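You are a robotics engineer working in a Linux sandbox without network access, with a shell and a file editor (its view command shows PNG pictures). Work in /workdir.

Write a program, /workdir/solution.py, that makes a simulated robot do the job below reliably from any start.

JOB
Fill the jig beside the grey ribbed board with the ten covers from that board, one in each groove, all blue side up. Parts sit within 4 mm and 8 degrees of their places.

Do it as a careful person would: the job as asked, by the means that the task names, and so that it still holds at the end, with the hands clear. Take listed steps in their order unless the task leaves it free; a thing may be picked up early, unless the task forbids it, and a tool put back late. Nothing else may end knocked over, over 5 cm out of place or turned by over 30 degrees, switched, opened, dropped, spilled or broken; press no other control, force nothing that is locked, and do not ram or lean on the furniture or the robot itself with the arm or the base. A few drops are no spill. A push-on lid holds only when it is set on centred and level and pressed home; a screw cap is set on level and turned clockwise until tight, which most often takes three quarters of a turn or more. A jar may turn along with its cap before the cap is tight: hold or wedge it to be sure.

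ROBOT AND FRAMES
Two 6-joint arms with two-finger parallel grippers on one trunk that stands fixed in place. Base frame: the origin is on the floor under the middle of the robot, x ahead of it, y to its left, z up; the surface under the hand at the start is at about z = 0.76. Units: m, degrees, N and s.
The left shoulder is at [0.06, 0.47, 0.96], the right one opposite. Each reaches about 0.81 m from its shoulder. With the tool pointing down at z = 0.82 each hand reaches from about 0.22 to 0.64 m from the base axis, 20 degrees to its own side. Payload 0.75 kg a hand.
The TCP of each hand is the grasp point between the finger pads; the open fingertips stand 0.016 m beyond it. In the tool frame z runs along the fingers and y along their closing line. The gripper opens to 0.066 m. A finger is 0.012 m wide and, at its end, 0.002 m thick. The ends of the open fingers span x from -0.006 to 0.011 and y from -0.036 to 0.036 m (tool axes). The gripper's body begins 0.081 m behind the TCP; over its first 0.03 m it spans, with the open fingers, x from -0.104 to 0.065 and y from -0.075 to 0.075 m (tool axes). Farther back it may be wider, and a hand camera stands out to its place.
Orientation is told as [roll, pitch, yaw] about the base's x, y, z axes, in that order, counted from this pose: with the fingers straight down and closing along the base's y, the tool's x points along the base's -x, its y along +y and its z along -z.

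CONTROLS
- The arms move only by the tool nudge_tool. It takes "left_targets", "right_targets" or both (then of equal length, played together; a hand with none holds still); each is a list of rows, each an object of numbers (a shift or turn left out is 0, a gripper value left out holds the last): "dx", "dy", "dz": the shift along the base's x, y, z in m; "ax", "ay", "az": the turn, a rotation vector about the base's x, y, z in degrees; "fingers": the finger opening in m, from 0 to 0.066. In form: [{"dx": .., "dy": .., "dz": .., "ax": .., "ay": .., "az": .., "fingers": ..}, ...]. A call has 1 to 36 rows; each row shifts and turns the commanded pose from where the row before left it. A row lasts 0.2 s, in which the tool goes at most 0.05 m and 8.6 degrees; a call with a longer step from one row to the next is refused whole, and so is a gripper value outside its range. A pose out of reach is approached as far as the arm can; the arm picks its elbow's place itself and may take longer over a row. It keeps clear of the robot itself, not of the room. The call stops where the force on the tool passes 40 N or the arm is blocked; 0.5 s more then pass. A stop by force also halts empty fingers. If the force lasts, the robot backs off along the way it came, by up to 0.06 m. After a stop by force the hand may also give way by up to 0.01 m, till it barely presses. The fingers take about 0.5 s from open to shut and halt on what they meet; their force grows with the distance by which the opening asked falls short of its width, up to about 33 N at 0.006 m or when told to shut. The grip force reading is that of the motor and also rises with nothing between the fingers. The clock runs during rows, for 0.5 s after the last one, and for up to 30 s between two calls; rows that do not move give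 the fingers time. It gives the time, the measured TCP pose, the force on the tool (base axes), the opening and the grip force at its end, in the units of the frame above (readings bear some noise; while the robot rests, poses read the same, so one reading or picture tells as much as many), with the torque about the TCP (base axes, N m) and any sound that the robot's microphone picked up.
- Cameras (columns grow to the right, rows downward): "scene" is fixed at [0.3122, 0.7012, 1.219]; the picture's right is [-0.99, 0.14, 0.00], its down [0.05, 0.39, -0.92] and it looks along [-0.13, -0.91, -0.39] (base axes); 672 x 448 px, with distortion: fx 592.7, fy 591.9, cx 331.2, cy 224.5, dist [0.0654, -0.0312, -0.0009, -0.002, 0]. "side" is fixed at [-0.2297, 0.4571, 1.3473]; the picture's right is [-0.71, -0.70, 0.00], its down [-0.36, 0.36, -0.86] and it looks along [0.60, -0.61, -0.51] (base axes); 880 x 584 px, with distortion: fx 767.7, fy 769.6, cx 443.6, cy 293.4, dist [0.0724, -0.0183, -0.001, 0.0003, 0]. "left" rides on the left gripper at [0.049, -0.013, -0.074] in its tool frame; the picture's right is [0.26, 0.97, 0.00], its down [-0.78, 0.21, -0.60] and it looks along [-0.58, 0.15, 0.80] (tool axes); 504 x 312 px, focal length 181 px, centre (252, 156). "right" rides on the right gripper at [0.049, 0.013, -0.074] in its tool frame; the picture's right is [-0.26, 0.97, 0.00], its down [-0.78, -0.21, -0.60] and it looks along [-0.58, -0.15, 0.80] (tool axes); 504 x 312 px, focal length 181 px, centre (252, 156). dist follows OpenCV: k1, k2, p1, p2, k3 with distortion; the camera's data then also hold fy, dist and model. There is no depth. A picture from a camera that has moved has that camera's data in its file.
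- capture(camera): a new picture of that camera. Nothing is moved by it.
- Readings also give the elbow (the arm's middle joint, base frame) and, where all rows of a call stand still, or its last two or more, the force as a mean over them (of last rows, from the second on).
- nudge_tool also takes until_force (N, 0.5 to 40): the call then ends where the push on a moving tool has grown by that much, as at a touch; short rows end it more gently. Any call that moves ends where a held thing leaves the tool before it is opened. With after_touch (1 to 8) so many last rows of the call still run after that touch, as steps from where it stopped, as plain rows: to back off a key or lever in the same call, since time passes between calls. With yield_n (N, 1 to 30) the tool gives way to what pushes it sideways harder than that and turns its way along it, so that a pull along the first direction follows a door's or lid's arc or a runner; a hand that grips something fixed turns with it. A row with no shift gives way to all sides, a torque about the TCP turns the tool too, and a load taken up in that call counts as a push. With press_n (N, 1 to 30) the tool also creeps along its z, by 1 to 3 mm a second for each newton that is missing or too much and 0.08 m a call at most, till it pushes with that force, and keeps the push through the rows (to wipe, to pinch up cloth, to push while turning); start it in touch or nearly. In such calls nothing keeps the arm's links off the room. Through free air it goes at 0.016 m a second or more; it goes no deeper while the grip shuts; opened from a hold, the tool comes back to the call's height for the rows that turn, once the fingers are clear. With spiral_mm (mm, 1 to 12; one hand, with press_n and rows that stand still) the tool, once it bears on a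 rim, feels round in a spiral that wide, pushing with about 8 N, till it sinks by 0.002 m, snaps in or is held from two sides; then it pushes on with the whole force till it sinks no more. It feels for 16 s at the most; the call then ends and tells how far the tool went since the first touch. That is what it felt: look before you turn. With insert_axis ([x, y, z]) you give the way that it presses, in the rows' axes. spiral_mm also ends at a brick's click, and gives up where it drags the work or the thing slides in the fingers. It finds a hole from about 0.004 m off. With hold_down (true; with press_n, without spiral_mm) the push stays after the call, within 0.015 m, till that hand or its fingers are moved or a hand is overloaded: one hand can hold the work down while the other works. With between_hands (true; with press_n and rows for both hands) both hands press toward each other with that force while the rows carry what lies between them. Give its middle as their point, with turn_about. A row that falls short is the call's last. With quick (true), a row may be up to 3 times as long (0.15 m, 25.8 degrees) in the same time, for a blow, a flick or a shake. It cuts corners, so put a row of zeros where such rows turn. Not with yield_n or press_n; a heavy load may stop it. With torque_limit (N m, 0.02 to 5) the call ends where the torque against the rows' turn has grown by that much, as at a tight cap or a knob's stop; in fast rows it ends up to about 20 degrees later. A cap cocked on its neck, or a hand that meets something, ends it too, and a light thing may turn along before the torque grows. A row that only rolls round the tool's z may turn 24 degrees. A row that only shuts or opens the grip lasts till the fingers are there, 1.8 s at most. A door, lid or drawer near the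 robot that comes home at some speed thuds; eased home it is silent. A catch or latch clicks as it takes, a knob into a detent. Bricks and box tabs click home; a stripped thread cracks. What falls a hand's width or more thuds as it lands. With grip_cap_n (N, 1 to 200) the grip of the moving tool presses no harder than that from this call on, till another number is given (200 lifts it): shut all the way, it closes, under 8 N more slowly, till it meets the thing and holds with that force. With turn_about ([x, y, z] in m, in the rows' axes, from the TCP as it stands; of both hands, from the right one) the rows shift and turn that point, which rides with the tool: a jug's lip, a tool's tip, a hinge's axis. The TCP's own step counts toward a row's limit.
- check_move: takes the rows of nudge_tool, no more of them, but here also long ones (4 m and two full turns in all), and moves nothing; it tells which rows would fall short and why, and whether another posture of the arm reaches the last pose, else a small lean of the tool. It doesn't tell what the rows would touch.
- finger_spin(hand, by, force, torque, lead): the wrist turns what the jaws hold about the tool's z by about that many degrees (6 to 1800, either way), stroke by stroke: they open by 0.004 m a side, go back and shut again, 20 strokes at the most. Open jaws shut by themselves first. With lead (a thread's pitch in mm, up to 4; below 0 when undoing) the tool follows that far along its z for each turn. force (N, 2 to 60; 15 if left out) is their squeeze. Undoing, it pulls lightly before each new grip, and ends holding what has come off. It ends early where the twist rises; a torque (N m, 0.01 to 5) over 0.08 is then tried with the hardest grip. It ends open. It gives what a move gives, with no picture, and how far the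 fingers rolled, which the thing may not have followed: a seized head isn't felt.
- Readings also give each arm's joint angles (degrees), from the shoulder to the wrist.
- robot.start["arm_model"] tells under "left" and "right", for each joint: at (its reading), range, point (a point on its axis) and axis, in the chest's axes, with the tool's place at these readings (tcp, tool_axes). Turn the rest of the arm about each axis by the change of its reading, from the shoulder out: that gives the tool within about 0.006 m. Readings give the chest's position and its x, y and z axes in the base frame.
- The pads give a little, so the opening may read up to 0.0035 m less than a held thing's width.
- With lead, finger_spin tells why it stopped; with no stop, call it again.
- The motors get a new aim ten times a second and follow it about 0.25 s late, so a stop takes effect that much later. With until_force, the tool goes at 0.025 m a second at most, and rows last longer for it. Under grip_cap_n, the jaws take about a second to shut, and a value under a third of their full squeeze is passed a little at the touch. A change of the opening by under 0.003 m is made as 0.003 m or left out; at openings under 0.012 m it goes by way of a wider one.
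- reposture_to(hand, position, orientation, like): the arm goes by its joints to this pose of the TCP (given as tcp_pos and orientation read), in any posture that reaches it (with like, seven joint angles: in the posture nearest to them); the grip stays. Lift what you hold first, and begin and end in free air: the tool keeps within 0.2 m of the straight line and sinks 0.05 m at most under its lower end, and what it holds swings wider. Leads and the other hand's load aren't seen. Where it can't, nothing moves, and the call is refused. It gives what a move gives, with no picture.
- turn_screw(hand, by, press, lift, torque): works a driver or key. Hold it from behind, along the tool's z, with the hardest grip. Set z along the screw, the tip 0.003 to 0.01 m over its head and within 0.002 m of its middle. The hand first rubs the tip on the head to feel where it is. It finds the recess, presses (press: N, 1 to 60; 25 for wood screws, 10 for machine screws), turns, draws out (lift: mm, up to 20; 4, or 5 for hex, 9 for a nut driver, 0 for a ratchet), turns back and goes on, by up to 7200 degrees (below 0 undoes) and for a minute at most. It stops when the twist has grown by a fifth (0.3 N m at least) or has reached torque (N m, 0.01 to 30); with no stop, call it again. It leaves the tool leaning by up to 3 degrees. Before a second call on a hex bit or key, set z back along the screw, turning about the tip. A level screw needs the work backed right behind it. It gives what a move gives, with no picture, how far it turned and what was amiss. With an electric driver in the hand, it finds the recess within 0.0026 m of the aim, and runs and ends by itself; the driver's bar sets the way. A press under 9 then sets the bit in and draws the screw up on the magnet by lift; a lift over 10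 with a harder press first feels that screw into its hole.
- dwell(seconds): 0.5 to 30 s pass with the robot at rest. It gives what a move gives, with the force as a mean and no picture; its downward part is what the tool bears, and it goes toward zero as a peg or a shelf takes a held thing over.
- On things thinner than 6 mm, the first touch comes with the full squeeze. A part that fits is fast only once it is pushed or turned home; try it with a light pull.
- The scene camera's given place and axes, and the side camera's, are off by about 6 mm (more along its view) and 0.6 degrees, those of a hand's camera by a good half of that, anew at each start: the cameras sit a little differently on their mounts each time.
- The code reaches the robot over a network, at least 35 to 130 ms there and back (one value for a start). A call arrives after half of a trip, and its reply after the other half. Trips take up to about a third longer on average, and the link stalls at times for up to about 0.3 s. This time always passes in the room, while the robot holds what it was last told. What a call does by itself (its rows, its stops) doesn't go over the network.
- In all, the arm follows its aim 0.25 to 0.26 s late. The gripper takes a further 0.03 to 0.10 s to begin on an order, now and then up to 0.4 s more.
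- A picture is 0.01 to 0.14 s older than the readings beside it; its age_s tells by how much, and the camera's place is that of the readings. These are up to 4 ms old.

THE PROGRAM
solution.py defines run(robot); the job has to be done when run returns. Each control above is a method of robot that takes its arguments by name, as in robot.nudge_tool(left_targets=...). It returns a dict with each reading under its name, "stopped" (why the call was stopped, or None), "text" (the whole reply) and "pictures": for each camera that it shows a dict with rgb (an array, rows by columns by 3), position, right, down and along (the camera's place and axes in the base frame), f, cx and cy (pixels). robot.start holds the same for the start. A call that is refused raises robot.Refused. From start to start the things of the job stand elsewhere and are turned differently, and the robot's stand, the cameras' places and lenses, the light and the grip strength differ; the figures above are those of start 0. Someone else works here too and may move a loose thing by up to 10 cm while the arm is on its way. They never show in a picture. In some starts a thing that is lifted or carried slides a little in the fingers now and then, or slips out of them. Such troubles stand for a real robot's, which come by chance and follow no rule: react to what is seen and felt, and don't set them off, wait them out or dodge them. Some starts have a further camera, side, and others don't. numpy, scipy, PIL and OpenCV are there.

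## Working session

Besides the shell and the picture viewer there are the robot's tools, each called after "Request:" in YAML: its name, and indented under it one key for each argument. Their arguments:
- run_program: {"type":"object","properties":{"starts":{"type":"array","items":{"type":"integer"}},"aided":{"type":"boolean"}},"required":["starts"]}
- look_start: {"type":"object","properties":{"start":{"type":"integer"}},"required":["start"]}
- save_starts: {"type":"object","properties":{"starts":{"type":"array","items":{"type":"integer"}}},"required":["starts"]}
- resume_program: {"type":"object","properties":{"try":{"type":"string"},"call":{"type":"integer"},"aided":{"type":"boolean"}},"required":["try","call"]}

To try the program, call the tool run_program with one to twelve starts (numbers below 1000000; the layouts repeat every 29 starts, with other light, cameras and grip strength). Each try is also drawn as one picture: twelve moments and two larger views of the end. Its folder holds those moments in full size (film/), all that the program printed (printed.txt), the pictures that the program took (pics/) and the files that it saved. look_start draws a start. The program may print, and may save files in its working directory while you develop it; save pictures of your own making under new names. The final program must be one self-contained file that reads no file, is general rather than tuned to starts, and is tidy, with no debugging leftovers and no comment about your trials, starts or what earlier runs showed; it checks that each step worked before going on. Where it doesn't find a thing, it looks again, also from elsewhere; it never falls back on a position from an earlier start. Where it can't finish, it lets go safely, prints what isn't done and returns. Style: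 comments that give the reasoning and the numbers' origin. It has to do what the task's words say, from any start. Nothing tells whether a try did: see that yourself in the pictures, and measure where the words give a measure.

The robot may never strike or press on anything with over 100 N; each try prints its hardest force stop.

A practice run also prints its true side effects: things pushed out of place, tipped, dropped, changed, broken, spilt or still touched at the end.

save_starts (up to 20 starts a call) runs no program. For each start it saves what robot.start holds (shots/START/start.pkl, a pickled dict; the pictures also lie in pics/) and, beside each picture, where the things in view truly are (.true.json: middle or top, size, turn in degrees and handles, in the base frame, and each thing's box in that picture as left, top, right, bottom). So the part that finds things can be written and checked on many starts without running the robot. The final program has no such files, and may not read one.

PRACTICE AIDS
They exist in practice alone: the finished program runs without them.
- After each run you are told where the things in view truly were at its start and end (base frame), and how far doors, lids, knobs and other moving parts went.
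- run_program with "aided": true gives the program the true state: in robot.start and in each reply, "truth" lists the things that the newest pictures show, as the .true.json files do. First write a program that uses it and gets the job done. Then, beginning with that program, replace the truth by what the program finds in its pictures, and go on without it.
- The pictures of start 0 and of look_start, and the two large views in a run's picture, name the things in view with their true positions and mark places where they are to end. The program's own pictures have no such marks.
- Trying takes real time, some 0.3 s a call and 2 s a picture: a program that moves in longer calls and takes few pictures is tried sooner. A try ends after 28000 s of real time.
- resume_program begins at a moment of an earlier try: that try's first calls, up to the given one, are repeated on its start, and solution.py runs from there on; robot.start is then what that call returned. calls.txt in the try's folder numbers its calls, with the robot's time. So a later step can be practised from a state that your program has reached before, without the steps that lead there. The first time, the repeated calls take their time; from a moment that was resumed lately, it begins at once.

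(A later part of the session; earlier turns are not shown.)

```bash
cd /workdir && ls && wc -l src/* && cat src/10_geom* src/30_vision*
```

```text
a1.py
a2.py
a3.py
a4.py
a5.py
a6.py
b1.py
b10.py
b2.pkl
b2.py
b3.py
b4.py
b5.py
b6.pkl
b6.py
b7.py
b8.py
b9.py
base.py
build.py
c2.py
crop.py
d1.py
d2.py
d3.py
dv.py
e1.py
e2.py
e3.py
e4.py
e5.py
kin.py
ld.py
lg.py
mont.py
pics
plot.py
pv.py
rect.py
runs
shots
solution.py
src
start0
tab.py
th.py
tr.py
truth.py
v
vis0.py
vis1.py
vis2.py
x1.py
   52 src/10_geom.py
  117 src/20_arm0.py
  357 src/30_vision.py
  282 src/40_arm.py
  547 src/50_job.py
   32 src/90_dev.py
 1387 total
from collections import namedtuple

import cv2
import numpy as np
from scipy.spatial.transform import Rotation

MM = 1e-3
DEG = np.pi / 180


def pose(xyz=(0, 0, 0), turn=(0, 0, 0)):
    """4x4 pose from a position and a rotation vector."""
    T = np.eye(4)
    T[:3, :3] = cv2.Rodrigues(np.array(turn, float))[0]
    T[:3, 3] = xyz
    return T


def frame(R, xyz):
    T = np.eye(4)
    T[:3, :3] = Rotation.from_matrix(R).as_matrix()
    T[:3, 3] = xyz
    return T


def shift(x=0.0, y=0.0, z=0.0):
    return pose((x, y, z))


def spin(x=0.0, y=0.0, z=0.0):
    return pose(turn=(x, y, z))


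def inv(T):
    return np.linalg.inv(T)


def apply(T, points):
    return np.asarray(points) @ T[:3, :3].T + T[:3, 3]


def gap(A, B):
    """Shift and rotation vector, in outer axes, that take pose A to pose B."""
    return np.r_[B[:3, 3] - A[:3, 3], Rotation.from_matrix(B[:3, :3] @ A[:3, :3].T).as_rotvec()]


def heading(T):
    return np.arctan2(T[1, 0], T[0, 0])


def unit(v):
    return v / np.maximum(np.linalg.norm(v, axis=-1, keepdims=True), 1e-12)


# ---------------------------------------------------------------------------
# Shapes. Sizes were measured on the parts; each frame lies on the part's top,
# with x along the covers, the grooves or the board's rows.
# ---------------------------------------------------------------------------

TABLE = 0.76
BOARD_TOP = TABLE + 11 * MM
JIG_TOP = TABLE + 16 * MM
BOARD_HALF = np.array([75, 100]) * MM
JIG_HALF = np.array([36, 84]) * MM
COVER_HALF = np.array([30.3, 6.55]) * MM  # without the small nub at one end
COVER_THICK = 5 * MM                      # widest at the rim, which is on the blue side
ROWS = np.array([-38, 38]) * MM           # midway between the board's two pairs of ribs
SLOTS = np.arange(-2, 3) * 39 * MM
GROOVES = (np.arange(10) - 4.5) * 14.8 * MM
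SEAT = 2 * MM                             # a seated cover stands this far proud of the jig


def edge(a, b, step):
    """Rows of point and direction along a straight edge, given in mm."""
    a, b = np.array(a, float), np.array(b, float)
    count = int(np.linalg.norm(b - a) / step) + 2
    return np.c_[np.linspace(a, b, count) * MM, np.tile(unit(b - a), (count, 1))]


# kind: a key of EDGES; points: for each place on the outline, one point per level.
Shape = namedtuple("Shape", "kind points directions")


def outline(kind, half, levels=((0, 0),)):
    """A counter-clockwise outline from one half of it, at levels of (height, inset) in mm.

    With several levels it stands for the silhouette of a solid."""
    rows = np.vstack(half)
    rows = np.vstack([rows, rows * [-1, -1, 1, -1, -1, 1]])
    inward = np.cross([0, 0, 1], rows[:, 3:])
    points = [rows[:, :3] + (inset * inward + [0, 0, z]) * MM for z, inset in levels]
    return Shape(kind, np.stack(points, 1), rows[:, 3:])


def half_cover():
    length, radius = COVER_HALF / MM
    a = np.radians([-70, -55, -40, -28, 28, 40, 55, 70])   # the nub may hide the very end
    arc = np.c_[(length - radius + radius * np.cos(a)) * MM, radius * np.sin(a) * MM, 0 * a,
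                -np.sin(a), np.cos(a), 0 * a]
    return [edge((radius - length, -radius, 0), (length - radius, -radius, 0), 2.5), arc]


HALF_JIG = [edge((36, -79, 0), (36, 79, 0), 2.5), edge((31, 84, 0), (24, 84, 0), 1.5),
            edge((17, 76, 0), (-17, 76, 0), 2), edge((-24, 84, 0), (-31, 84, 0), 1.5)]
JIG_FACE = outline("jig face", HALF_JIG)
JIG_SOLID = outline("jig solid", HALF_JIG, [(0, 0), (-16, 0)])
# The board's thin base plate, leaving out where the four ribs end.
BOARD_PLATE = outline("board", [edge((75, -97, 0), (75, 97, 0), 3)]
                      + [edge((a, 100, 0), (b, 100, 0), 2.5)
                         for a, b in ((73, 64), (50, 26), (12, -12), (-26, -50), (-64, -73))],
                      [(-8, 0), (-11, 0)])
BLUE_FACE = outline("blue", half_cover(), [(0, 0.25)])
ORANGE_HULL = outline("orange", half_cover(), [(0, 0), (2.3, 0), (3.8, 1), (4.9, 3)])


def seated_sides(groove):
    """The long sides of a seated cover, in the jig's frame; its place along the groove isn't fixed."""
    sides = outline("blue", [edge((-20, -6.3, 0), (20, -6.3, 0), 6)])
    return sides._replace(points=sides.points + [0, GROOVES[groove], SEAT])


def finger_edges(width):
    """The sharp edges of both fingertips that a hand's own camera sees, in the tip frame."""
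    rows = []
    for side in (1, -1):
        y = side * (width / MM / 2 + 0.1)
        near, far = np.array([5.2, y, 0]), np.array([-4.3, y, 0])
        back = near + [0, 1.9 * side, 0]
        outer, inner = np.array([0.21, 0.42 * side, -1]), np.array([-0.35, 0.09 * side, -1])
        for ends in ((back + 20 * outer, back + 2 * outer), (0.8 * near + 0.2 * far, 0.2 * near + 0.8 * far),
                     (far + 2 * inner, far + 20 * inner)):
            rows.append(edge(*ends[::side], 1.3))
    rows = np.vstack(rows)
    return Shape("finger", rows[:, None, :3], rows[:, 3:])


def finger_corners(width, side):
    """Corners of a wedge that holds the last 60 mm of one finger, in the tip frame."""
    y = width / MM / 2
    return np.array([[x, side * (y + out), -h] for h in (0, 60)
                     for x in (5.2 + 0.21 * h, -4.3 - 0.35 * h) for out in (0, 2 + 0.45 * h)]) * MM


# ---------------------------------------------------------------------------
# Seeing
# ---------------------------------------------------------------------------

def greenness(c):
    return (c[..., 1] - c[..., 0]) / (c[..., 1] + 10)


def white_balance(rgb):
    """Gains that make the commonest light near-grey on the mat (board, glare, scale) grey.

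    None is below 1, so that what is burnt out stays white."""
    rgb = cv2.blur(rgb.astype(np.float32), (3, 3))
    mat = (greenness(rgb) > 0.45) & (rgb[..., 1] > 0.8 * rgb[..., 2]) & (rgb[..., 1] > 70)
    if mat.sum() < 500:
        return np.ones(3)
    bench = cv2.fillConvexPoly(np.zeros(mat.shape, np.uint8), cv2.convexHull(cv2.findNonZero(mat.astype(np.uint8))), 1)
    logs = np.log(rgb[(bench > 0) & (rgb.min(-1) > 0.7 * np.median(rgb[mat][:, 1])) & (rgb.max(-1) < 245)])
    tints, tint = logs - logs.mean(1, keepdims=True), np.zeros(3)
    for radius in (0.35, 0.2, 0.1, 0.1):
        close = tints[np.abs(tints - tint).max(1) < radius]
        if len(close) > 100:
            tint = np.median(close, 0)
    return np.exp(tint.max() - tint)


# count: outline points that fit; share: of those in view; doubt: what is left of the spread.
Fit = namedtuple("Fit", "pose count share doubt")


class Picture:
    """A hand camera's picture, with the camera's pose and a class for each pixel."""

    def __init__(self, shot, tip, mount, gain, width, doubt=(0, 0)):
        rgb = np.minimum(shot["rgb"] * gain, 255).astype(np.float32)
        self.rgb = cv2.GaussianBlur(rgb, (0, 0), 0.6)
        self.focal, self.centre = shot["f"], np.array([shot["cx"], shot["cy"]]) - 0.5
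        self.tip, self.mount = tip, mount
        self.doubt = doubt   # in the height and the tilt of the hand

        # Colour differences over brightness hardly change with the exposure. A blue face in
        # glare is as pale as the mat in glare, so both pass here and the outline decides later.
        red, green, blue = np.moveaxis(self.rgb, -1, 0)
        top = self.rgb.max(-1)
        cyan, blueness = (green - red) / (top + 10), (blue - green) / (top + 10)
        mat = (cyan > 0.3) & (blueness < -0.05)
        level = np.median(green[mat]) if mat.sum() > 500 else 130.0
        is_blue = (cyan > 0.055) & (((blueness > 0.05) & (cyan > 0.15) & (blue > 0.6 * level))
                                   | ((blueness > -0.075) & (blue > min(1.3 * level, 225))))
        is_orange = (red - blue > 0.12 * top + 10) & (cyan < 0.02)
        # Broad dark patches are the robot's own parts; narrow ones are only shadows.
        dark = (top < 0.7 * level) & (np.ptp(self.rgb, axis=-1) < 0.22 * level)
        dark = cv2.morphologyEx(dark.astype(np.uint8), cv2.MORPH_OPEN, np.ones((7, 7), np.uint8))
        self.known = known = 1 - cv2.dilate(dark, np.ones((3, 3), np.uint8)).astype(np.float32)
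        self.classes = np.dstack([known, known * (mat & ~is_blue), known * is_blue, known * is_orange])
        self.clear = np.ones_like(known)
        for side in (1, -1):
            self.hide(apply(tip, finger_corners(width, side)))

    def hide(self, corners):
        """Leave out what lies behind a convex body."""
        hull = cv2.convexHull(np.round(self.project(corners)).astype(np.int32))
        covered = cv2.dilate(cv2.fillConvexPoly(np.zeros(self.clear.shape, np.uint8), hull, 1), np.ones((3, 3), np.uint8))
        for image in (self.clear, self.known, self.classes):
            image[covered > 0] = 0

    @property
    def camera(self):
        return self.tip @ self.mount

    def project(self, points):
        X = apply(inv(self.camera), points)
        return X[..., :2] / np.maximum(X[..., 2:], MM) * self.focal + self.centre

    @staticmethod
    def sample(image, pixels, how=cv2.INTER_LINEAR):
        pixels = pixels.astype(np.float32)
        return cv2.remap(image, pixels[..., 0], pixels[..., 1], how)

    def from_above(self, T, half, step):
        """The classes (known, mat, blue, orange) on a grid in T's plane, and the grid."""
        x, y = np.meshgrid(*[np.arange(-round(h / step), round(h / step) + 1) * step for h in half])
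        grid = apply(T, np.dstack([x, y, 0 * x]))
        return np.moveaxis(self.sample(self.classes, self.project(grid)), -1, 0), grid

    def shares(self, T, half):
        """How much of a rectangle is seen, and how much of that is mat, blue and orange."""
        seen, *rest = self.from_above(T, half, min(half) / 4)[0].mean((1, 2))
        return (seen, *(share / max(seen, 1e-3) for share in rest))

    def spread(self, across, yaw, height=0.0, tilt=0.0):
        """How far a thing may seem to be from where it is expected, with the doubt in the hand's pose."""
        height, tilt = np.hypot(self.doubt, [height, tilt])
        return np.array([across, across, height, tilt, tilt, yaw])

    def along_ray(self, T, z):
        """T, slid along the line of sight to height z."""
        ray = T[:3, 3] - self.camera[:3, 3]
        return shift(*(ray * (z - T[2, 3]) / ray[2])) @ T

    def edges(self, T, shape, reach):
        """Search across an outline at pose T, so many pixels each way, for the picture's edges.

        Gives its points for which one is found, their normals, the edges' pixels, and how many are in view."""
        weights, accept, over_dark = EDGES[shape.kind]
        mask = np.ones_like(self.clear) if shape.kind == "finger" else self.clear if over_dark else self.known
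        index = np.arange(len(shape.points))
        pixels = self.project(apply(T, shape.points))
        along = unit(self.project(apply(T, shape.points[:, 0] + 1e-4 * shape.directions)) - pixels[:, 0])
        normals = np.c_[-along[:, 1], along[:, 0]]
        outermost = np.einsum("nkd,nd->nk", pixels, normals).argmax(1)
        points, pixels = shape.points[index, outermost], pixels[index, outermost]

        steps = np.arange(-reach - 2, reach + 2.1, 0.5)
        across = pixels[:, None] + normals[:, None] * steps[:, None]
        colours, free = self.sample(self.rgb, across, cv2.INTER_CUBIC), self.sample(mask, across) > 0.99
        drop = (colours[:, 3:-5] - colours[:, 5:-3]) @ weights
        free = free[:, :-8] & free[:, 8:]
        allowed = free & accept(colours[:, 1:-7], colours[:, 7:-1])
        steps = steps[4:-4]
        best = np.argmax(drop * allowed * (1 - 0.4 * (steps / reach) ** 2), 1)
        peak = best.clip(1, len(steps) - 2)
        before, at, after = (drop[index, peak + k] for k in (-1, 0, 1))
        offset = steps[peak] + (0.25 * (before - after) / np.minimum(before - 2 * at + after, -1e-6)).clip(-0.5, 0.5)
        found = (best == peak) & allowed[index, peak] & (at > 7)
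        in_view = free[:, len(steps) // 2] | found
        self.us = getattr(self, "us", []) + [pixels]  # DEV
        return points[found], normals[found], (pixels + normals * offset[:, None])[found], in_view

    def fit(self, expected, shapes, spread, reaches, start=None, pivot=(0, 0, 0)):
        """Move a pose until the shapes' outlines lie on the picture's edges.

        spread: how far (x, y, z, roll, pitch, yaw about the pivot) it may be from expected.
        reaches: how many pixels to search across the outlines, round by round."""
        to_pivot = shift(*pivot)
        home, T = expected @ to_pivot, (expected if start is None else start) @ to_pivot
        stiffness = 1 / np.r_[spread, 0.25] ** 2
        swell = 0.0   # blur and overexposure move all edges outward by the same part of a pixel
        for reach in reaches:
            self.us = []  # DEV
            found = [self.edges(T @ inv(to_pivot), shape, reach) for shape in shapes]
            points, normals, targets, in_view = (np.concatenate(column) for column in zip(*found))
            points, scale = points - pivot, max(0.12 * reach, 0.3)
            for _ in range(4):
                C = inv(self.camera) @ T
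                X = apply(C, points)
                depth = np.maximum(X[:, 2:], MM)
                miss = np.sum((X[:, :2] / depth * self.focal + self.centre - targets) * normals, 1) + swell
                slope = np.c_[normals, -np.sum(normals * X[:, :2] / depth, 1)] * self.focal / depth @ C[:3, :3]
                J = np.c_[slope, np.cross(points, slope), np.ones(len(miss))]
                weight = 0.25 / (scale ** 2 + miss ** 2)   # Cauchy; neighbours err alike, hence 0.25
                away = np.r_[gap(np.eye(4), inv(home) @ T), swell]
                covariance = inv(J.T @ (J * weight[:, None]) + np.diag(stiffness))
                step = -covariance @ (J.T @ (weight * miss) + stiffness * away)
                T, swell = T @ pose(step[:3], step[3:6]), swell + step[6]
        self.debug = dict(u=np.vstack(self.us), tgt=targets, r=miss, grow=swell, sd=np.sqrt(np.diag(covariance)))  # DEV
        fitting = int((np.abs(miss) < 0.7).sum())
        return Fit(T @ inv(to_pivot), fitting, fitting / max(in_view.sum(), 1), np.sqrt(np.diag(covariance))[:6])


# For each kind of edge: the mix of red, green and blue that drops across it, a test of the
# colours just inside and outside, and whether it still counts against a dark background.
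EDGES = {
    "finger": ([-0.3, -0.6, -0.1], lambda a, b: a.mean(-1) < 120, True),
    "board": ([1, 0, 0], lambda a, b: (greenness(a) < 0.25) & (greenness(b) > 0.3) & (a[..., 0] < 1.3 * a[..., 2]), False),
    "jig solid": ([1, -1, 0], lambda a, b: (greenness(a) < 0.1) & (greenness(b) > -0.05), False),
    "jig face": ([1, 0, 0], lambda a, b: a[..., 0] > a[..., 2], False),
    "blue": ([-0.5, 0, 1], lambda a, b: (a[..., 2] > a[..., 0]) & (a[..., 2] > 0.88 * a[..., 1]), True),
    "orange": ([0.7, 0, -0.7], lambda a, b: a[..., 0] > 1.15 * a[..., 2], True),
}


def calibrate_mount(shot, mount, gain, width):
    """The camera's pose in the tip frame, from the fingertips in its own picture.

    The mounts are off by up to 10 mm but turned by only about 0.3 degrees."""
    picture = Picture(shot, np.eye(4), mount, gain, width)
    spread = [4 * MM, 4 * MM, 5 * MM] + [0.25 * DEG] * 3
    fits = [picture.fit(np.eye(4), [finger_edges(width)], spread, (8, 5, 3, 2, 2), shift(x * MM, y * MM))
            for x in (-4, 0, 4) for y in (-3, 0, 3)]
    best = max(fits, key=lambda fit: fit.count)
    return inv(best.pose) @ mount, best.share


def matches(inside, around, grid, half, border, angles, least, count):
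    """Level poses, best first, where a rectangle and the border round it gather most evidence."""
    step = np.linalg.norm(grid[0, 1] - grid[0, 0])
    radius = int(np.linalg.norm(half + border) / step) + 1
    x, y = np.meshgrid(*[np.arange(-radius, radius + 1) * step] * 2)
    scores = []
    for angle in angles:
        u, v = x * np.cos(angle) + y * np.sin(angle), y * np.cos(angle) - x * np.sin(angle)
        beyond = np.maximum(np.abs(u) - half[0], np.abs(v) - half[1])
        body = np.clip(0.5 - beyond / step, 0, 1)
        ring = np.clip(0.5 - (beyond - border) / step, 0, 1) - body
        scores.append(sum(cv2.filter2D(evidence, -1, kernel / kernel.sum(), borderType=cv2.BORDER_CONSTANT)
                          for evidence, kernel in ((inside, body), (around, ring))))
    scores, found = np.array(scores), []
    while len(found) < count and scores.max() > least:
        turn, *at = np.unravel_index(scores.argmax(), scores.shape)
        T = pose(grid[tuple(at)], (0, 0, angles[turn]))
        found.append(T)
        near = (np.abs(apply(inv(T), grid)[..., :2]) < 1.5 * half).all(-1)
        alike = np.abs(np.sin(angles - angles[turn])) < 0.7
        scores[alike[:, None, None] & near] = -np.inf
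    return found


def like_pose(T, reference):
    """T or T turned by half a turn, whichever points more like the reference; all parts allow both."""
    return T if T[:3, 0] @ reference[:3, 0] >= 0 else T @ spin(z=np.pi)


def find_boards(picture, around, radius, swing=90):
    """Fits of boards within a radius of a pose and turned from it by at most swing degrees."""
    plane = shift(*around[:2, 3], TABLE + 4 * MM)
    (known, mat, _, orange), grid = picture.from_above(plane, np.full(2, radius + 0.13), 3 * MM)
    angles = heading(around) + np.arange(-swing, swing, 3) * DEG
    spread, found = picture.spread(20 * MM, 6 * DEG), []
    for T in matches(known - 4 * mat - orange, mat - 0.4 * (known - mat - orange), grid,
                     BOARD_HALF, 15 * MM, angles, 0.15, 3):
        T = shift(z=BOARD_TOP - plane[2, 3]) @ T
        fit = picture.fit(T, [BOARD_PLATE], spread, (9, 5, 3, 2, 2), pivot=apply(inv(T), picture.tip[:3, 3]))
        _, mat, _, orange = picture.shares(fit.pose @ shift(z=-8 * MM), BOARD_HALF - 5 * MM)
        if fit.count >= 30 and fit.share > 0.5 and mat < 0.08 and orange < 0.3:
            found.append(fit)
    return found


def find_jigs(picture, around, radius, swing=90):
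    """Fits of jigs within a radius of a pose and turned from it by at most swing degrees."""
    plane = shift(*around[:2, 3], JIG_TOP - 4 * MM)
    (known, mat, blue, orange), grid = picture.from_above(plane, np.full(2, radius + 0.11), 2.5 * MM)
    grey = known - mat - blue - orange
    angles = heading(around) + np.arange(-swing, swing, 3) * DEG
    spread, found = picture.spread(20 * MM, 6 * DEG), []
    for T in matches(orange + 0.7 * blue - 3 * mat - 0.6 * grey, 0.7 * mat - orange, grid,
                     JIG_HALF, 12 * MM, angles, 0.3, 4):
        T = shift(z=JIG_TOP - plane[2, 3]) @ T
        pivot = apply(inv(T), picture.tip[:3, 3])
        rough = picture.fit(T, [JIG_SOLID], spread, (12, 7, 4, 2), pivot=pivot)
        fit = picture.fit(T, [JIG_FACE], spread, (3, 2, 2), rough.pose, pivot)
        _, mat, blue, orange = picture.shares(fit.pose, JIG_HALF - [2 * MM, 9 * MM])
        if fit.count >= 50 and fit.share > 0.65 and mat < 0.08 and blue + orange > 0.5:
            found.append(fit)
    return found


def refit_jig(picture, T, seated):
    """From close by little of the jig's outline is in view, but the seated covers then give the scale."""
    level = pose((*T[:2, 3], JIG_TOP), (0, 0, heading(T)))
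    return picture.fit(level, [JIG_FACE, *map(seated_sides, seated)], picture.spread(20 * MM, 6 * DEG), (3, 2, 2),
                       T, apply(inv(level), picture.tip[:3, 3]))


def fit_cover(picture, expected, blue, spread, start=None, pivot=(0, 0, 0)):
    return picture.fit(expected, [BLUE_FACE if blue else ORANGE_HULL], spread, (6, 4, 2, 2), start, pivot)


def spot_covers(picture, plane, half, blue, swing=90):
    """Rough poses of covers of one colour in a rectangle of a plane."""
    (known, _, is_blue, is_orange), grid = picture.from_above(plane, half + COVER_HALF[0], 1.5 * MM)
    colour = is_blue if blue else is_orange
    found = matches(colour - 0.3 * (known - colour), -colour, apply(inv(plane), grid),
                    COVER_HALF - MM, 5 * MM, np.arange(-swing, swing, 6) * DEG, 0.25, 16)
    return [plane @ T for T in found]
```

```bash
cd /workdir && cat src/40_arm* src/90_dev*
```

```text
# ---------------------------------------------------------------------------
# Moving. Poses are those of the tip frame: tool axes, midway between the
# ends of the fingers.
# ---------------------------------------------------------------------------

TIP = shift(3 * MM, 0, 16 * MM)
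FINGERS_DOWN = np.diag([-1.0, 1.0, -1.0, 1.0])
JOINTS = [0, 1, 3, 4, 5, 6]   # the third of the seven that are read never moves
WRIST = 0.216                 # from the wrist's centre to the fingertips
EASY_REACH = 0.55             # shoulder to wrist; beyond it the hand comes to rest less exactly
PLAN_REACH = 0.588
FULL_REACH = 0.598            # the elbow is straight at 0.606
TRAVEL_HEIGHT = 0.80          # the tallest thing near the work, a hand roller, ends at 0.785
OPEN = 0.066

# Friction lets each joint rest anywhere in a band round its command. The bands' middles and
# half widths were measured; the shoulder's is worth 20 mm at the fingertips. So every exact
# move ends with a run-up, which brings each joint to a known edge of its band.
BAND_MIDDLE = np.array([0.0, 1.3, 0.22, 0.0, -0.05, 0.0]) * DEG
BAND_HALF = np.array([0.15, 1.05, 0.25, 0.1, 0.1, 0.15]) * DEG
RUN_UP = np.array([1.0, -4.0, -2.2, 1.2, 1.2, 1.2]) * DEG   # from about 25 mm above
EASE = 0.7


class Setback(Exception):
    """A step didn't work out; the scene has to be looked at anew."""


class Arm:
    """One arm, its gripper and its camera."""

    def __init__(self, robot, side):
        self.robot, self.side = robot, side
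        model = robot.start["arm_model"][side]
        chest = frame(np.array(robot.start["chest axes"]).T, robot.start["chest position"])
        self.zero = np.radians(model["at"])[JOINTS]
        self.limits = np.radians(model["range"])[JOINTS]
        self.points = apply(chest, np.array(model["point"])[JOINTS])
        self.axes = unit(np.array(model["axis"])[JOINTS] @ chest[:3, :3].T)
        self.home = chest @ frame(np.array(model["tool_axes"]).T, model["tcp"]) @ TIP
        self.shoulder = self.points[1]
        self.outward = np.sign(self.shoulder[1])

        # The hand truly is tilted by some degrees about its tips and some millimetres higher or
        # lower than it reads. Both are learned from the level tops of the board and the jig.
        self.tilt, self.lift = np.eye(4), 0.0
        self.doubt, self.levelled_at = np.array([6 * MM, 3 * DEG]), np.eye(4)
        self.middle = {"down": BAND_MIDDLE.copy(), "level": BAND_MIDDLE.copy()}
        self.held = None   # the Cover in the fingers, in the tip frame
        self.read(robot.start)
        self.aim = self.q.copy()

        shot = robot.start["pictures"][side]
        camera = frame(np.array([shot["right"], shot["down"], shot["along"]]).T, shot["position"])
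        self.gain = white_balance(shot["rgb"])
        self.mount, self.mount_share = calibrate_mount(shot, inv(self.tip) @ camera, self.gain, self.width)

    # Kinematics

    def forward(self, q):
        """The tip's pose as it reads at joint angles q, and its Jacobian."""
        T, points, axes = np.eye(4), [], []
        for point, axis, angle in zip(self.points, self.axes, q - self.zero):
            points.append(apply(T, point))
            axes.append(T[:3, :3] @ axis)
            step = pose(turn=axis * angle)
            step[:3, 3] = point - step[:3, :3] @ point
            T = T @ step
        T = T @ self.home
        return T, np.vstack([np.cross(axes, T[:3, 3] - np.array(points)).T, np.transpose(axes)])

    def true_pose(self, q):
        T = self.forward(q)[0]
        return frame(self.tilt[:3, :3] @ T[:3, :3], T[:3, 3] + [0, 0, self.lift])

    @property
    def tip(self):
        return self.true_pose(self.q)

    def as_read(self, T):
        return frame(self.tilt[:3, :3].T @ T[:3, :3], T[:3, 3] - [0, 0, self.lift])

    def solve(self, target, q):
        """The joint angles near q for a true pose, or None."""
        target = self.as_read(target)
        for _ in range(60):
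            T, J = self.forward(q)
            miss = gap(T, target)
            if np.abs(miss).max() < 1e-6:
                return q
            step = np.linalg.solve(J.T @ J + 1e-6 * np.eye(6), J.T @ miss)
            q = q + step * min(1, 0.4 / np.abs(step).max())
        return None

    def wrist(self, tips):
        """From the shoulder to the wrist, for one pose or a stack of them."""
        return tips[..., :3, 3] - WRIST * tips[..., :3, 2] @ self.tilt[:3, :3] - self.shoulder

    def effort(self, tips, reach=PLAN_REACH):
        """How awkward poses with the fingers down are, counted like degrees of lean; inf if out of reach."""
        wrist = self.wrist(tips)
        stretch = np.linalg.norm(wrist, axis=-1)
        # The last joint can't point the tool's -x back at the shoulder.
        turnable = np.sum(unit(wrist[..., :2]) * unit(tips[..., :2, 0]), -1) < np.cos(22 * DEG)
        # The gripper's body stands out toward -x, and tall things stand at the back of the bench.
        overhang = tips[..., 0, :] @ [-0.107, 0, -0.11, 1] - 0.55
        effort = (0.02 * (stretch - 0.3) + 0.4 * (stretch - EASY_REACH).clip(0) + 0.3 * overhang.clip(0)) / MM
        return np.where(turnable & (stretch < reach), effort, np.inf)

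    def posture(self, target):
        """Joint angles for a pose with the fingers down, or level and toward the other arm; or None."""
        wrist = self.wrist(target)
        if np.linalg.norm(wrist) > FULL_REACH:
            return None
        waist = -self.outward * np.arctan2(wrist[1], wrist[0])
        if target[2, 2] < -0.5:
            guess = [waist, 0.5, 1.4, 0, 1.2, waist + self.outward * heading(target @ FINGERS_DOWN)]
        else:
            guess = [waist, 0.5, 2.3, 2.2, 1.4, -1.3 if target[0, 0] < 0 else 1.85]
        q = self.solve(target, np.array(guess))
        if q is None:
            return None
        q = (q + np.pi) % (2 * np.pi) - np.pi
        inside = (q > self.limits[:, 0] + 5 * DEG) & (q < self.limits[:, 1] - 5 * DEG)
        return q if inside.all() else None

    # Readings and pictures

    def read(self, reply):
        """Joint angles and pose are both rounded; together they give the joints more finely."""
        def reading(name):
            return reply[f"{self.side}_{name}"]

        turn = Rotation.from_euler("xyz", reading("orientation"), degrees=True).as_matrix()
        tip = frame(turn @ FINGERS_DOWN[:3, :3], reading("tcp_pos")) @ TIP
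        q = np.radians(reading("joint angles"))[JOINTS]
        T, J = self.forward(q)
        weight = 1 / np.repeat([1e-4, 8e-4], 3)
        A = np.vstack([J * weight[:, None], np.eye(6) / 5e-4])
        self.q = q + np.linalg.lstsq(A, np.r_[gap(T, tip) * weight, np.zeros(6)], rcond=None)[0]
        self.width = reading("width")

    def look(self):
        shot = self.robot.capture(camera=self.side)["pictures"][self.side]
        # The errors drift with the posture, so doubt comes back as the hand moves on.
        moved = min(np.linalg.norm(gap(self.levelled_at, self.tip) / np.repeat([0.15, 60 * DEG], 3)), 1)
        doubt = np.hypot(self.doubt, moved * np.array([1.2 * MM, 0.8 * DEG]))
        picture = Picture(shot, self.tip, self.mount, self.gain, self.width, doubt)
        trace(picture)  # DEV
        return picture

    def level(self, picture, fit, height):
        """Correct the hand's pose so that a fitted top is level and at its known height."""
        turn = spin(*np.cross(fit.pose[:3, 2], [0, 0, 1]))
        pivot = shift(*picture.tip[:3, 3])
        change = pivot @ turn @ inv(pivot)
        rise = height - (change @ fit.pose)[2, 3]
        self.tilt, self.lift = turn @ self.tilt, self.lift + rise
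        self.doubt = picture.doubt = np.array([fit.doubt[2], fit.doubt[3:5].max()])
        self.levelled_at = picture.tip = self.tip
        note("   level", fit.count, round(fit.share, 2), "turn", gap(np.eye(4), turn)[3:5] / DEG, "rise", round(rise / MM, 1), "tilt", gap(np.eye(4), self.tilt)[3:5] / DEG, "lift", round(self.lift / MM, 1), "doubt", picture.doubt / [MM, DEG])  # DEV
        return shift(z=rise) @ change @ fit.pose

    # Motion

    def take_over(self):
        """Rows count from the commanded pose, which can't be read; so set it, such that the arm stays put."""
        self.aim = self.q - self.bands(self.q)
        tcp = self.forward(self.aim)[0] @ inv(TIP)
        angles = Rotation.from_matrix((tcp @ FINGERS_DOWN)[:3, :3]).as_euler("xyz", degrees=True)
        try:
            self.read(self.robot.reposture_to(hand=self.side, position=tcp[:3, 3].tolist(), orientation=angles.tolist(),
                                              like=np.insert(np.degrees(self.aim), 2, 0).tolist()))
        except self.robot.Refused as refusal:
            print(f"The {self.side} arm's command is taken to be where it stands: {refusal}")

    def play(self, aims, width=None):
        """Command the joints through these angles, as rows of at most 30 mm and 7 degrees."""
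        rows = []
        last = self.forward(self.aim)[0] @ inv(TIP)
        for aim in aims:
            whole = gap(last, self.forward(aim)[0] @ inv(TIP))
            count = 1 + int(max(np.linalg.norm(whole[:3]) / (30 * MM), np.linalg.norm(whole[3:]) / (7 * DEG),
                                np.abs(aim - self.aim).max() / (7 * DEG)))
            for q in np.linspace(self.aim, aim, count + 1)[1:]:
                T = self.forward(q)[0] @ inv(TIP)
                step = gap(last, T)
                rows.append(dict(zip(("dx", "dy", "dz", "ax", "ay", "az"), np.r_[step[:3], step[3:] / DEG].tolist())))
                last = T
            self.aim = aim.copy()
        if width is not None:
            rows[0]["fingers"] = width
        for first in range(0, len(rows), 36):
            reply = self.robot.nudge_tool(**{f"{self.side}_targets": rows[first:first + 36]})
            self.read(reply)
            lost = self.held is not None and not self.grips_cover()
            if lost:
                self.held = None
            if lost or reply["stopped"]:
                self.take_over()
                raise Setback(f"the {self.side} arm stopped: {reply['stopped'] or 'its fingers are empty'}")

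    def grips_cover(self):
        """A cover is 13 mm wide, and the pads give by up to 3.5 mm."""
        return 8.5 * MM < self.width < 15 * MM

    def set_fingers(self, width):
        self.play([self.aim] * 3, width)

    def bands(self, q):
        return self.middle["down" if self.forward(q)[0][2, 2] < -0.5 else "level"]

    def line(self, start, goal):
        """Joint angles from start to goal that keep the fingertips on a straight line."""
        ends = self.true_pose(start)[:3, 3], self.true_pose(goal)[:3, 3]
        count = 1 + int(max(np.linalg.norm(ends[1] - ends[0]) / (55 * MM), np.abs(goal - start).max() / (12 * DEG)))
        path = []
        for s in np.linspace(0, 1, count + 1)[1:]:
            q = start + (goal - start) * s
            on_line = self.solve(frame(self.true_pose(q)[:3, :3], ends[0] + (ends[1] - ends[0]) * s), q)
            path.append(q if on_line is None or np.abs(on_line - q).max() > 40 * DEG else on_line)
        return path

    def shifted(self, q, vector):
        """Joint angles with the hand shifted from where it is at q; q itself if that is out of reach."""
        moved = self.solve(shift(*vector) @ self.true_pose(q), q)
        return q if moved is None else moved

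    def leading(self, path):
        """Commands for a path of joint angles: each joint is led by half its band, the way it moves."""
        leads = [np.tanh((b - a) / (0.1 * DEG)) * BAND_HALF for a, b in zip(path, path[1:])]
        return [q - self.bands(q) + lead for q, lead in zip(path, leads[:1] + leads)]

    def withdraw(self, vector):
        """Straight away from the work."""
        commands = self.leading([self.q] + [self.shifted(self.q, s * np.array(vector)) for s in (0.3, 1)])
        self.play(commands + commands[-1:])

    def travel(self, target):
        """The joint angles that carry the hand over the bench to above a pose, and the posture there."""
        goal = self.posture(target)
        if goal is None:
            raise Setback(f"a pose is out of the {self.side} arm's reach")
        start, end = (self.shifted(q, [0, 0, max(TRAVEL_HEIGHT - self.true_pose(q)[2, 3], 0) + 15 * MM])
                      for q in (self.q, goal))
        return [start] + self.line(start, end), goal

    def pass_through(self, target, width=None):
        self.play(self.leading([self.q] + self.travel(target)[0]), width)

    def go(self, target, width=None):
        """To a pose, within some millimetres."""
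        path, goal = self.travel(target)
        self.run_up(goal, width, before=path)

    def run_up(self, q, width=None, before=(), back=None, learn=0.7):
        """Bring every joint to q from a known side: from above, or straight from back metres behind.
        Then ease the commands toward the bands' middles, since a joint at the edge of its band creeps on."""
        start = RUN_UP if back is None else self.shifted(q, -back * self.true_pose(q)[:3, 2]) - q
        middle = self.bands(q)
        aim = q - middle - np.sign(start) * BAND_HALF
        steps = [aim + start * s for s in (1, 0.75, 0.55, 0.4, 0.27, 0.16, 0.07, 0, 0)]
        self.play([*self.leading([self.q, *before, q + start]), *steps, aim + np.sign(start) * EASE * BAND_HALF], width)
        note("     band", self.side, (self.q - q) / DEG * 10, middle / DEG * 10)  # DEV
        middle += learn * (self.q - q).clip(-DEG, DEG)
        middle[:] = middle.clip(BAND_MIDDLE - 1.5 * DEG, BAND_MIDDLE + 1.5 * DEG)

    def settle(self, target, tolerance, width=None, back=None):
        """To a pose close by, within a tolerance along the tool's axes. The joints stick and slip by
        about 0.7 mm each time, so the run-up is repeated till the readings are right."""
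        goal = self.solve(target, self.q)
        if goal is None:
            raise Setback(f"a pose is out of the {self.side} arm's reach")
        for attempt in range(12):
            self.run_up(goal, width, back=back, learn=0.4)
            miss = apply(inv(target), self.tip[:3, 3])
            note("   settle", attempt, miss / MM)  # DEV
            if (np.abs(miss) < np.array(tolerance) * (1 + attempt / 10)).all():
                return
        raise Setback(f"the {self.side} hand doesn't come to its place")


import pickle as _pk, copy as _cp, time as _tm
np.set_printoptions(precision=1, suppress=True, linewidth=220)
_SPY = []
def note(*a): print(f'[{len(_SPY[0].log) if _SPY else 0}]', *a)
def trace(p):
    s = _SPY[0]; s.pics += 1
    s.log[-1][2]['state'] = dict(tip=p.tip.copy(), mount=p.mount.copy(), doubt=np.array(p.doubt))
    note('  picture', s.pics, s.log[-1][1]['camera'])
class Spy:
    """Development only: records calls and replies."""
    def __init__(s, r): s._r = r; s.log = []; s.start = r.start; s.Refused = r.Refused; s.pics = 0
    def __getattr__(s, name):
        f = getattr(s._r, name)
        def call(**kw):
            d = f(**kw)
            e = {k: v for k, v in d.items() if k not in ('pictures',)}
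            if d.get('pictures'):
                e['pictures'] = {c: dict(p, rgb=cv2.imencode('.png', p['rgb'])[1]) for c, p in d['pictures'].items()}
            s.log.append((name, _cp.deepcopy(kw), e)); return d
        return call
_run = run
def run(robot):
    spy = Spy(robot); _SPY[:] = [spy]
    try: _run(spy)
    except BaseException:
        import traceback; print(traceback.format_exc())
    finally:
        _pk.dump((robot.start, spy.log), open('log.pkl', 'wb'))
        print('cpu', _tm.process_time())
        print('\n' * 4000)
```

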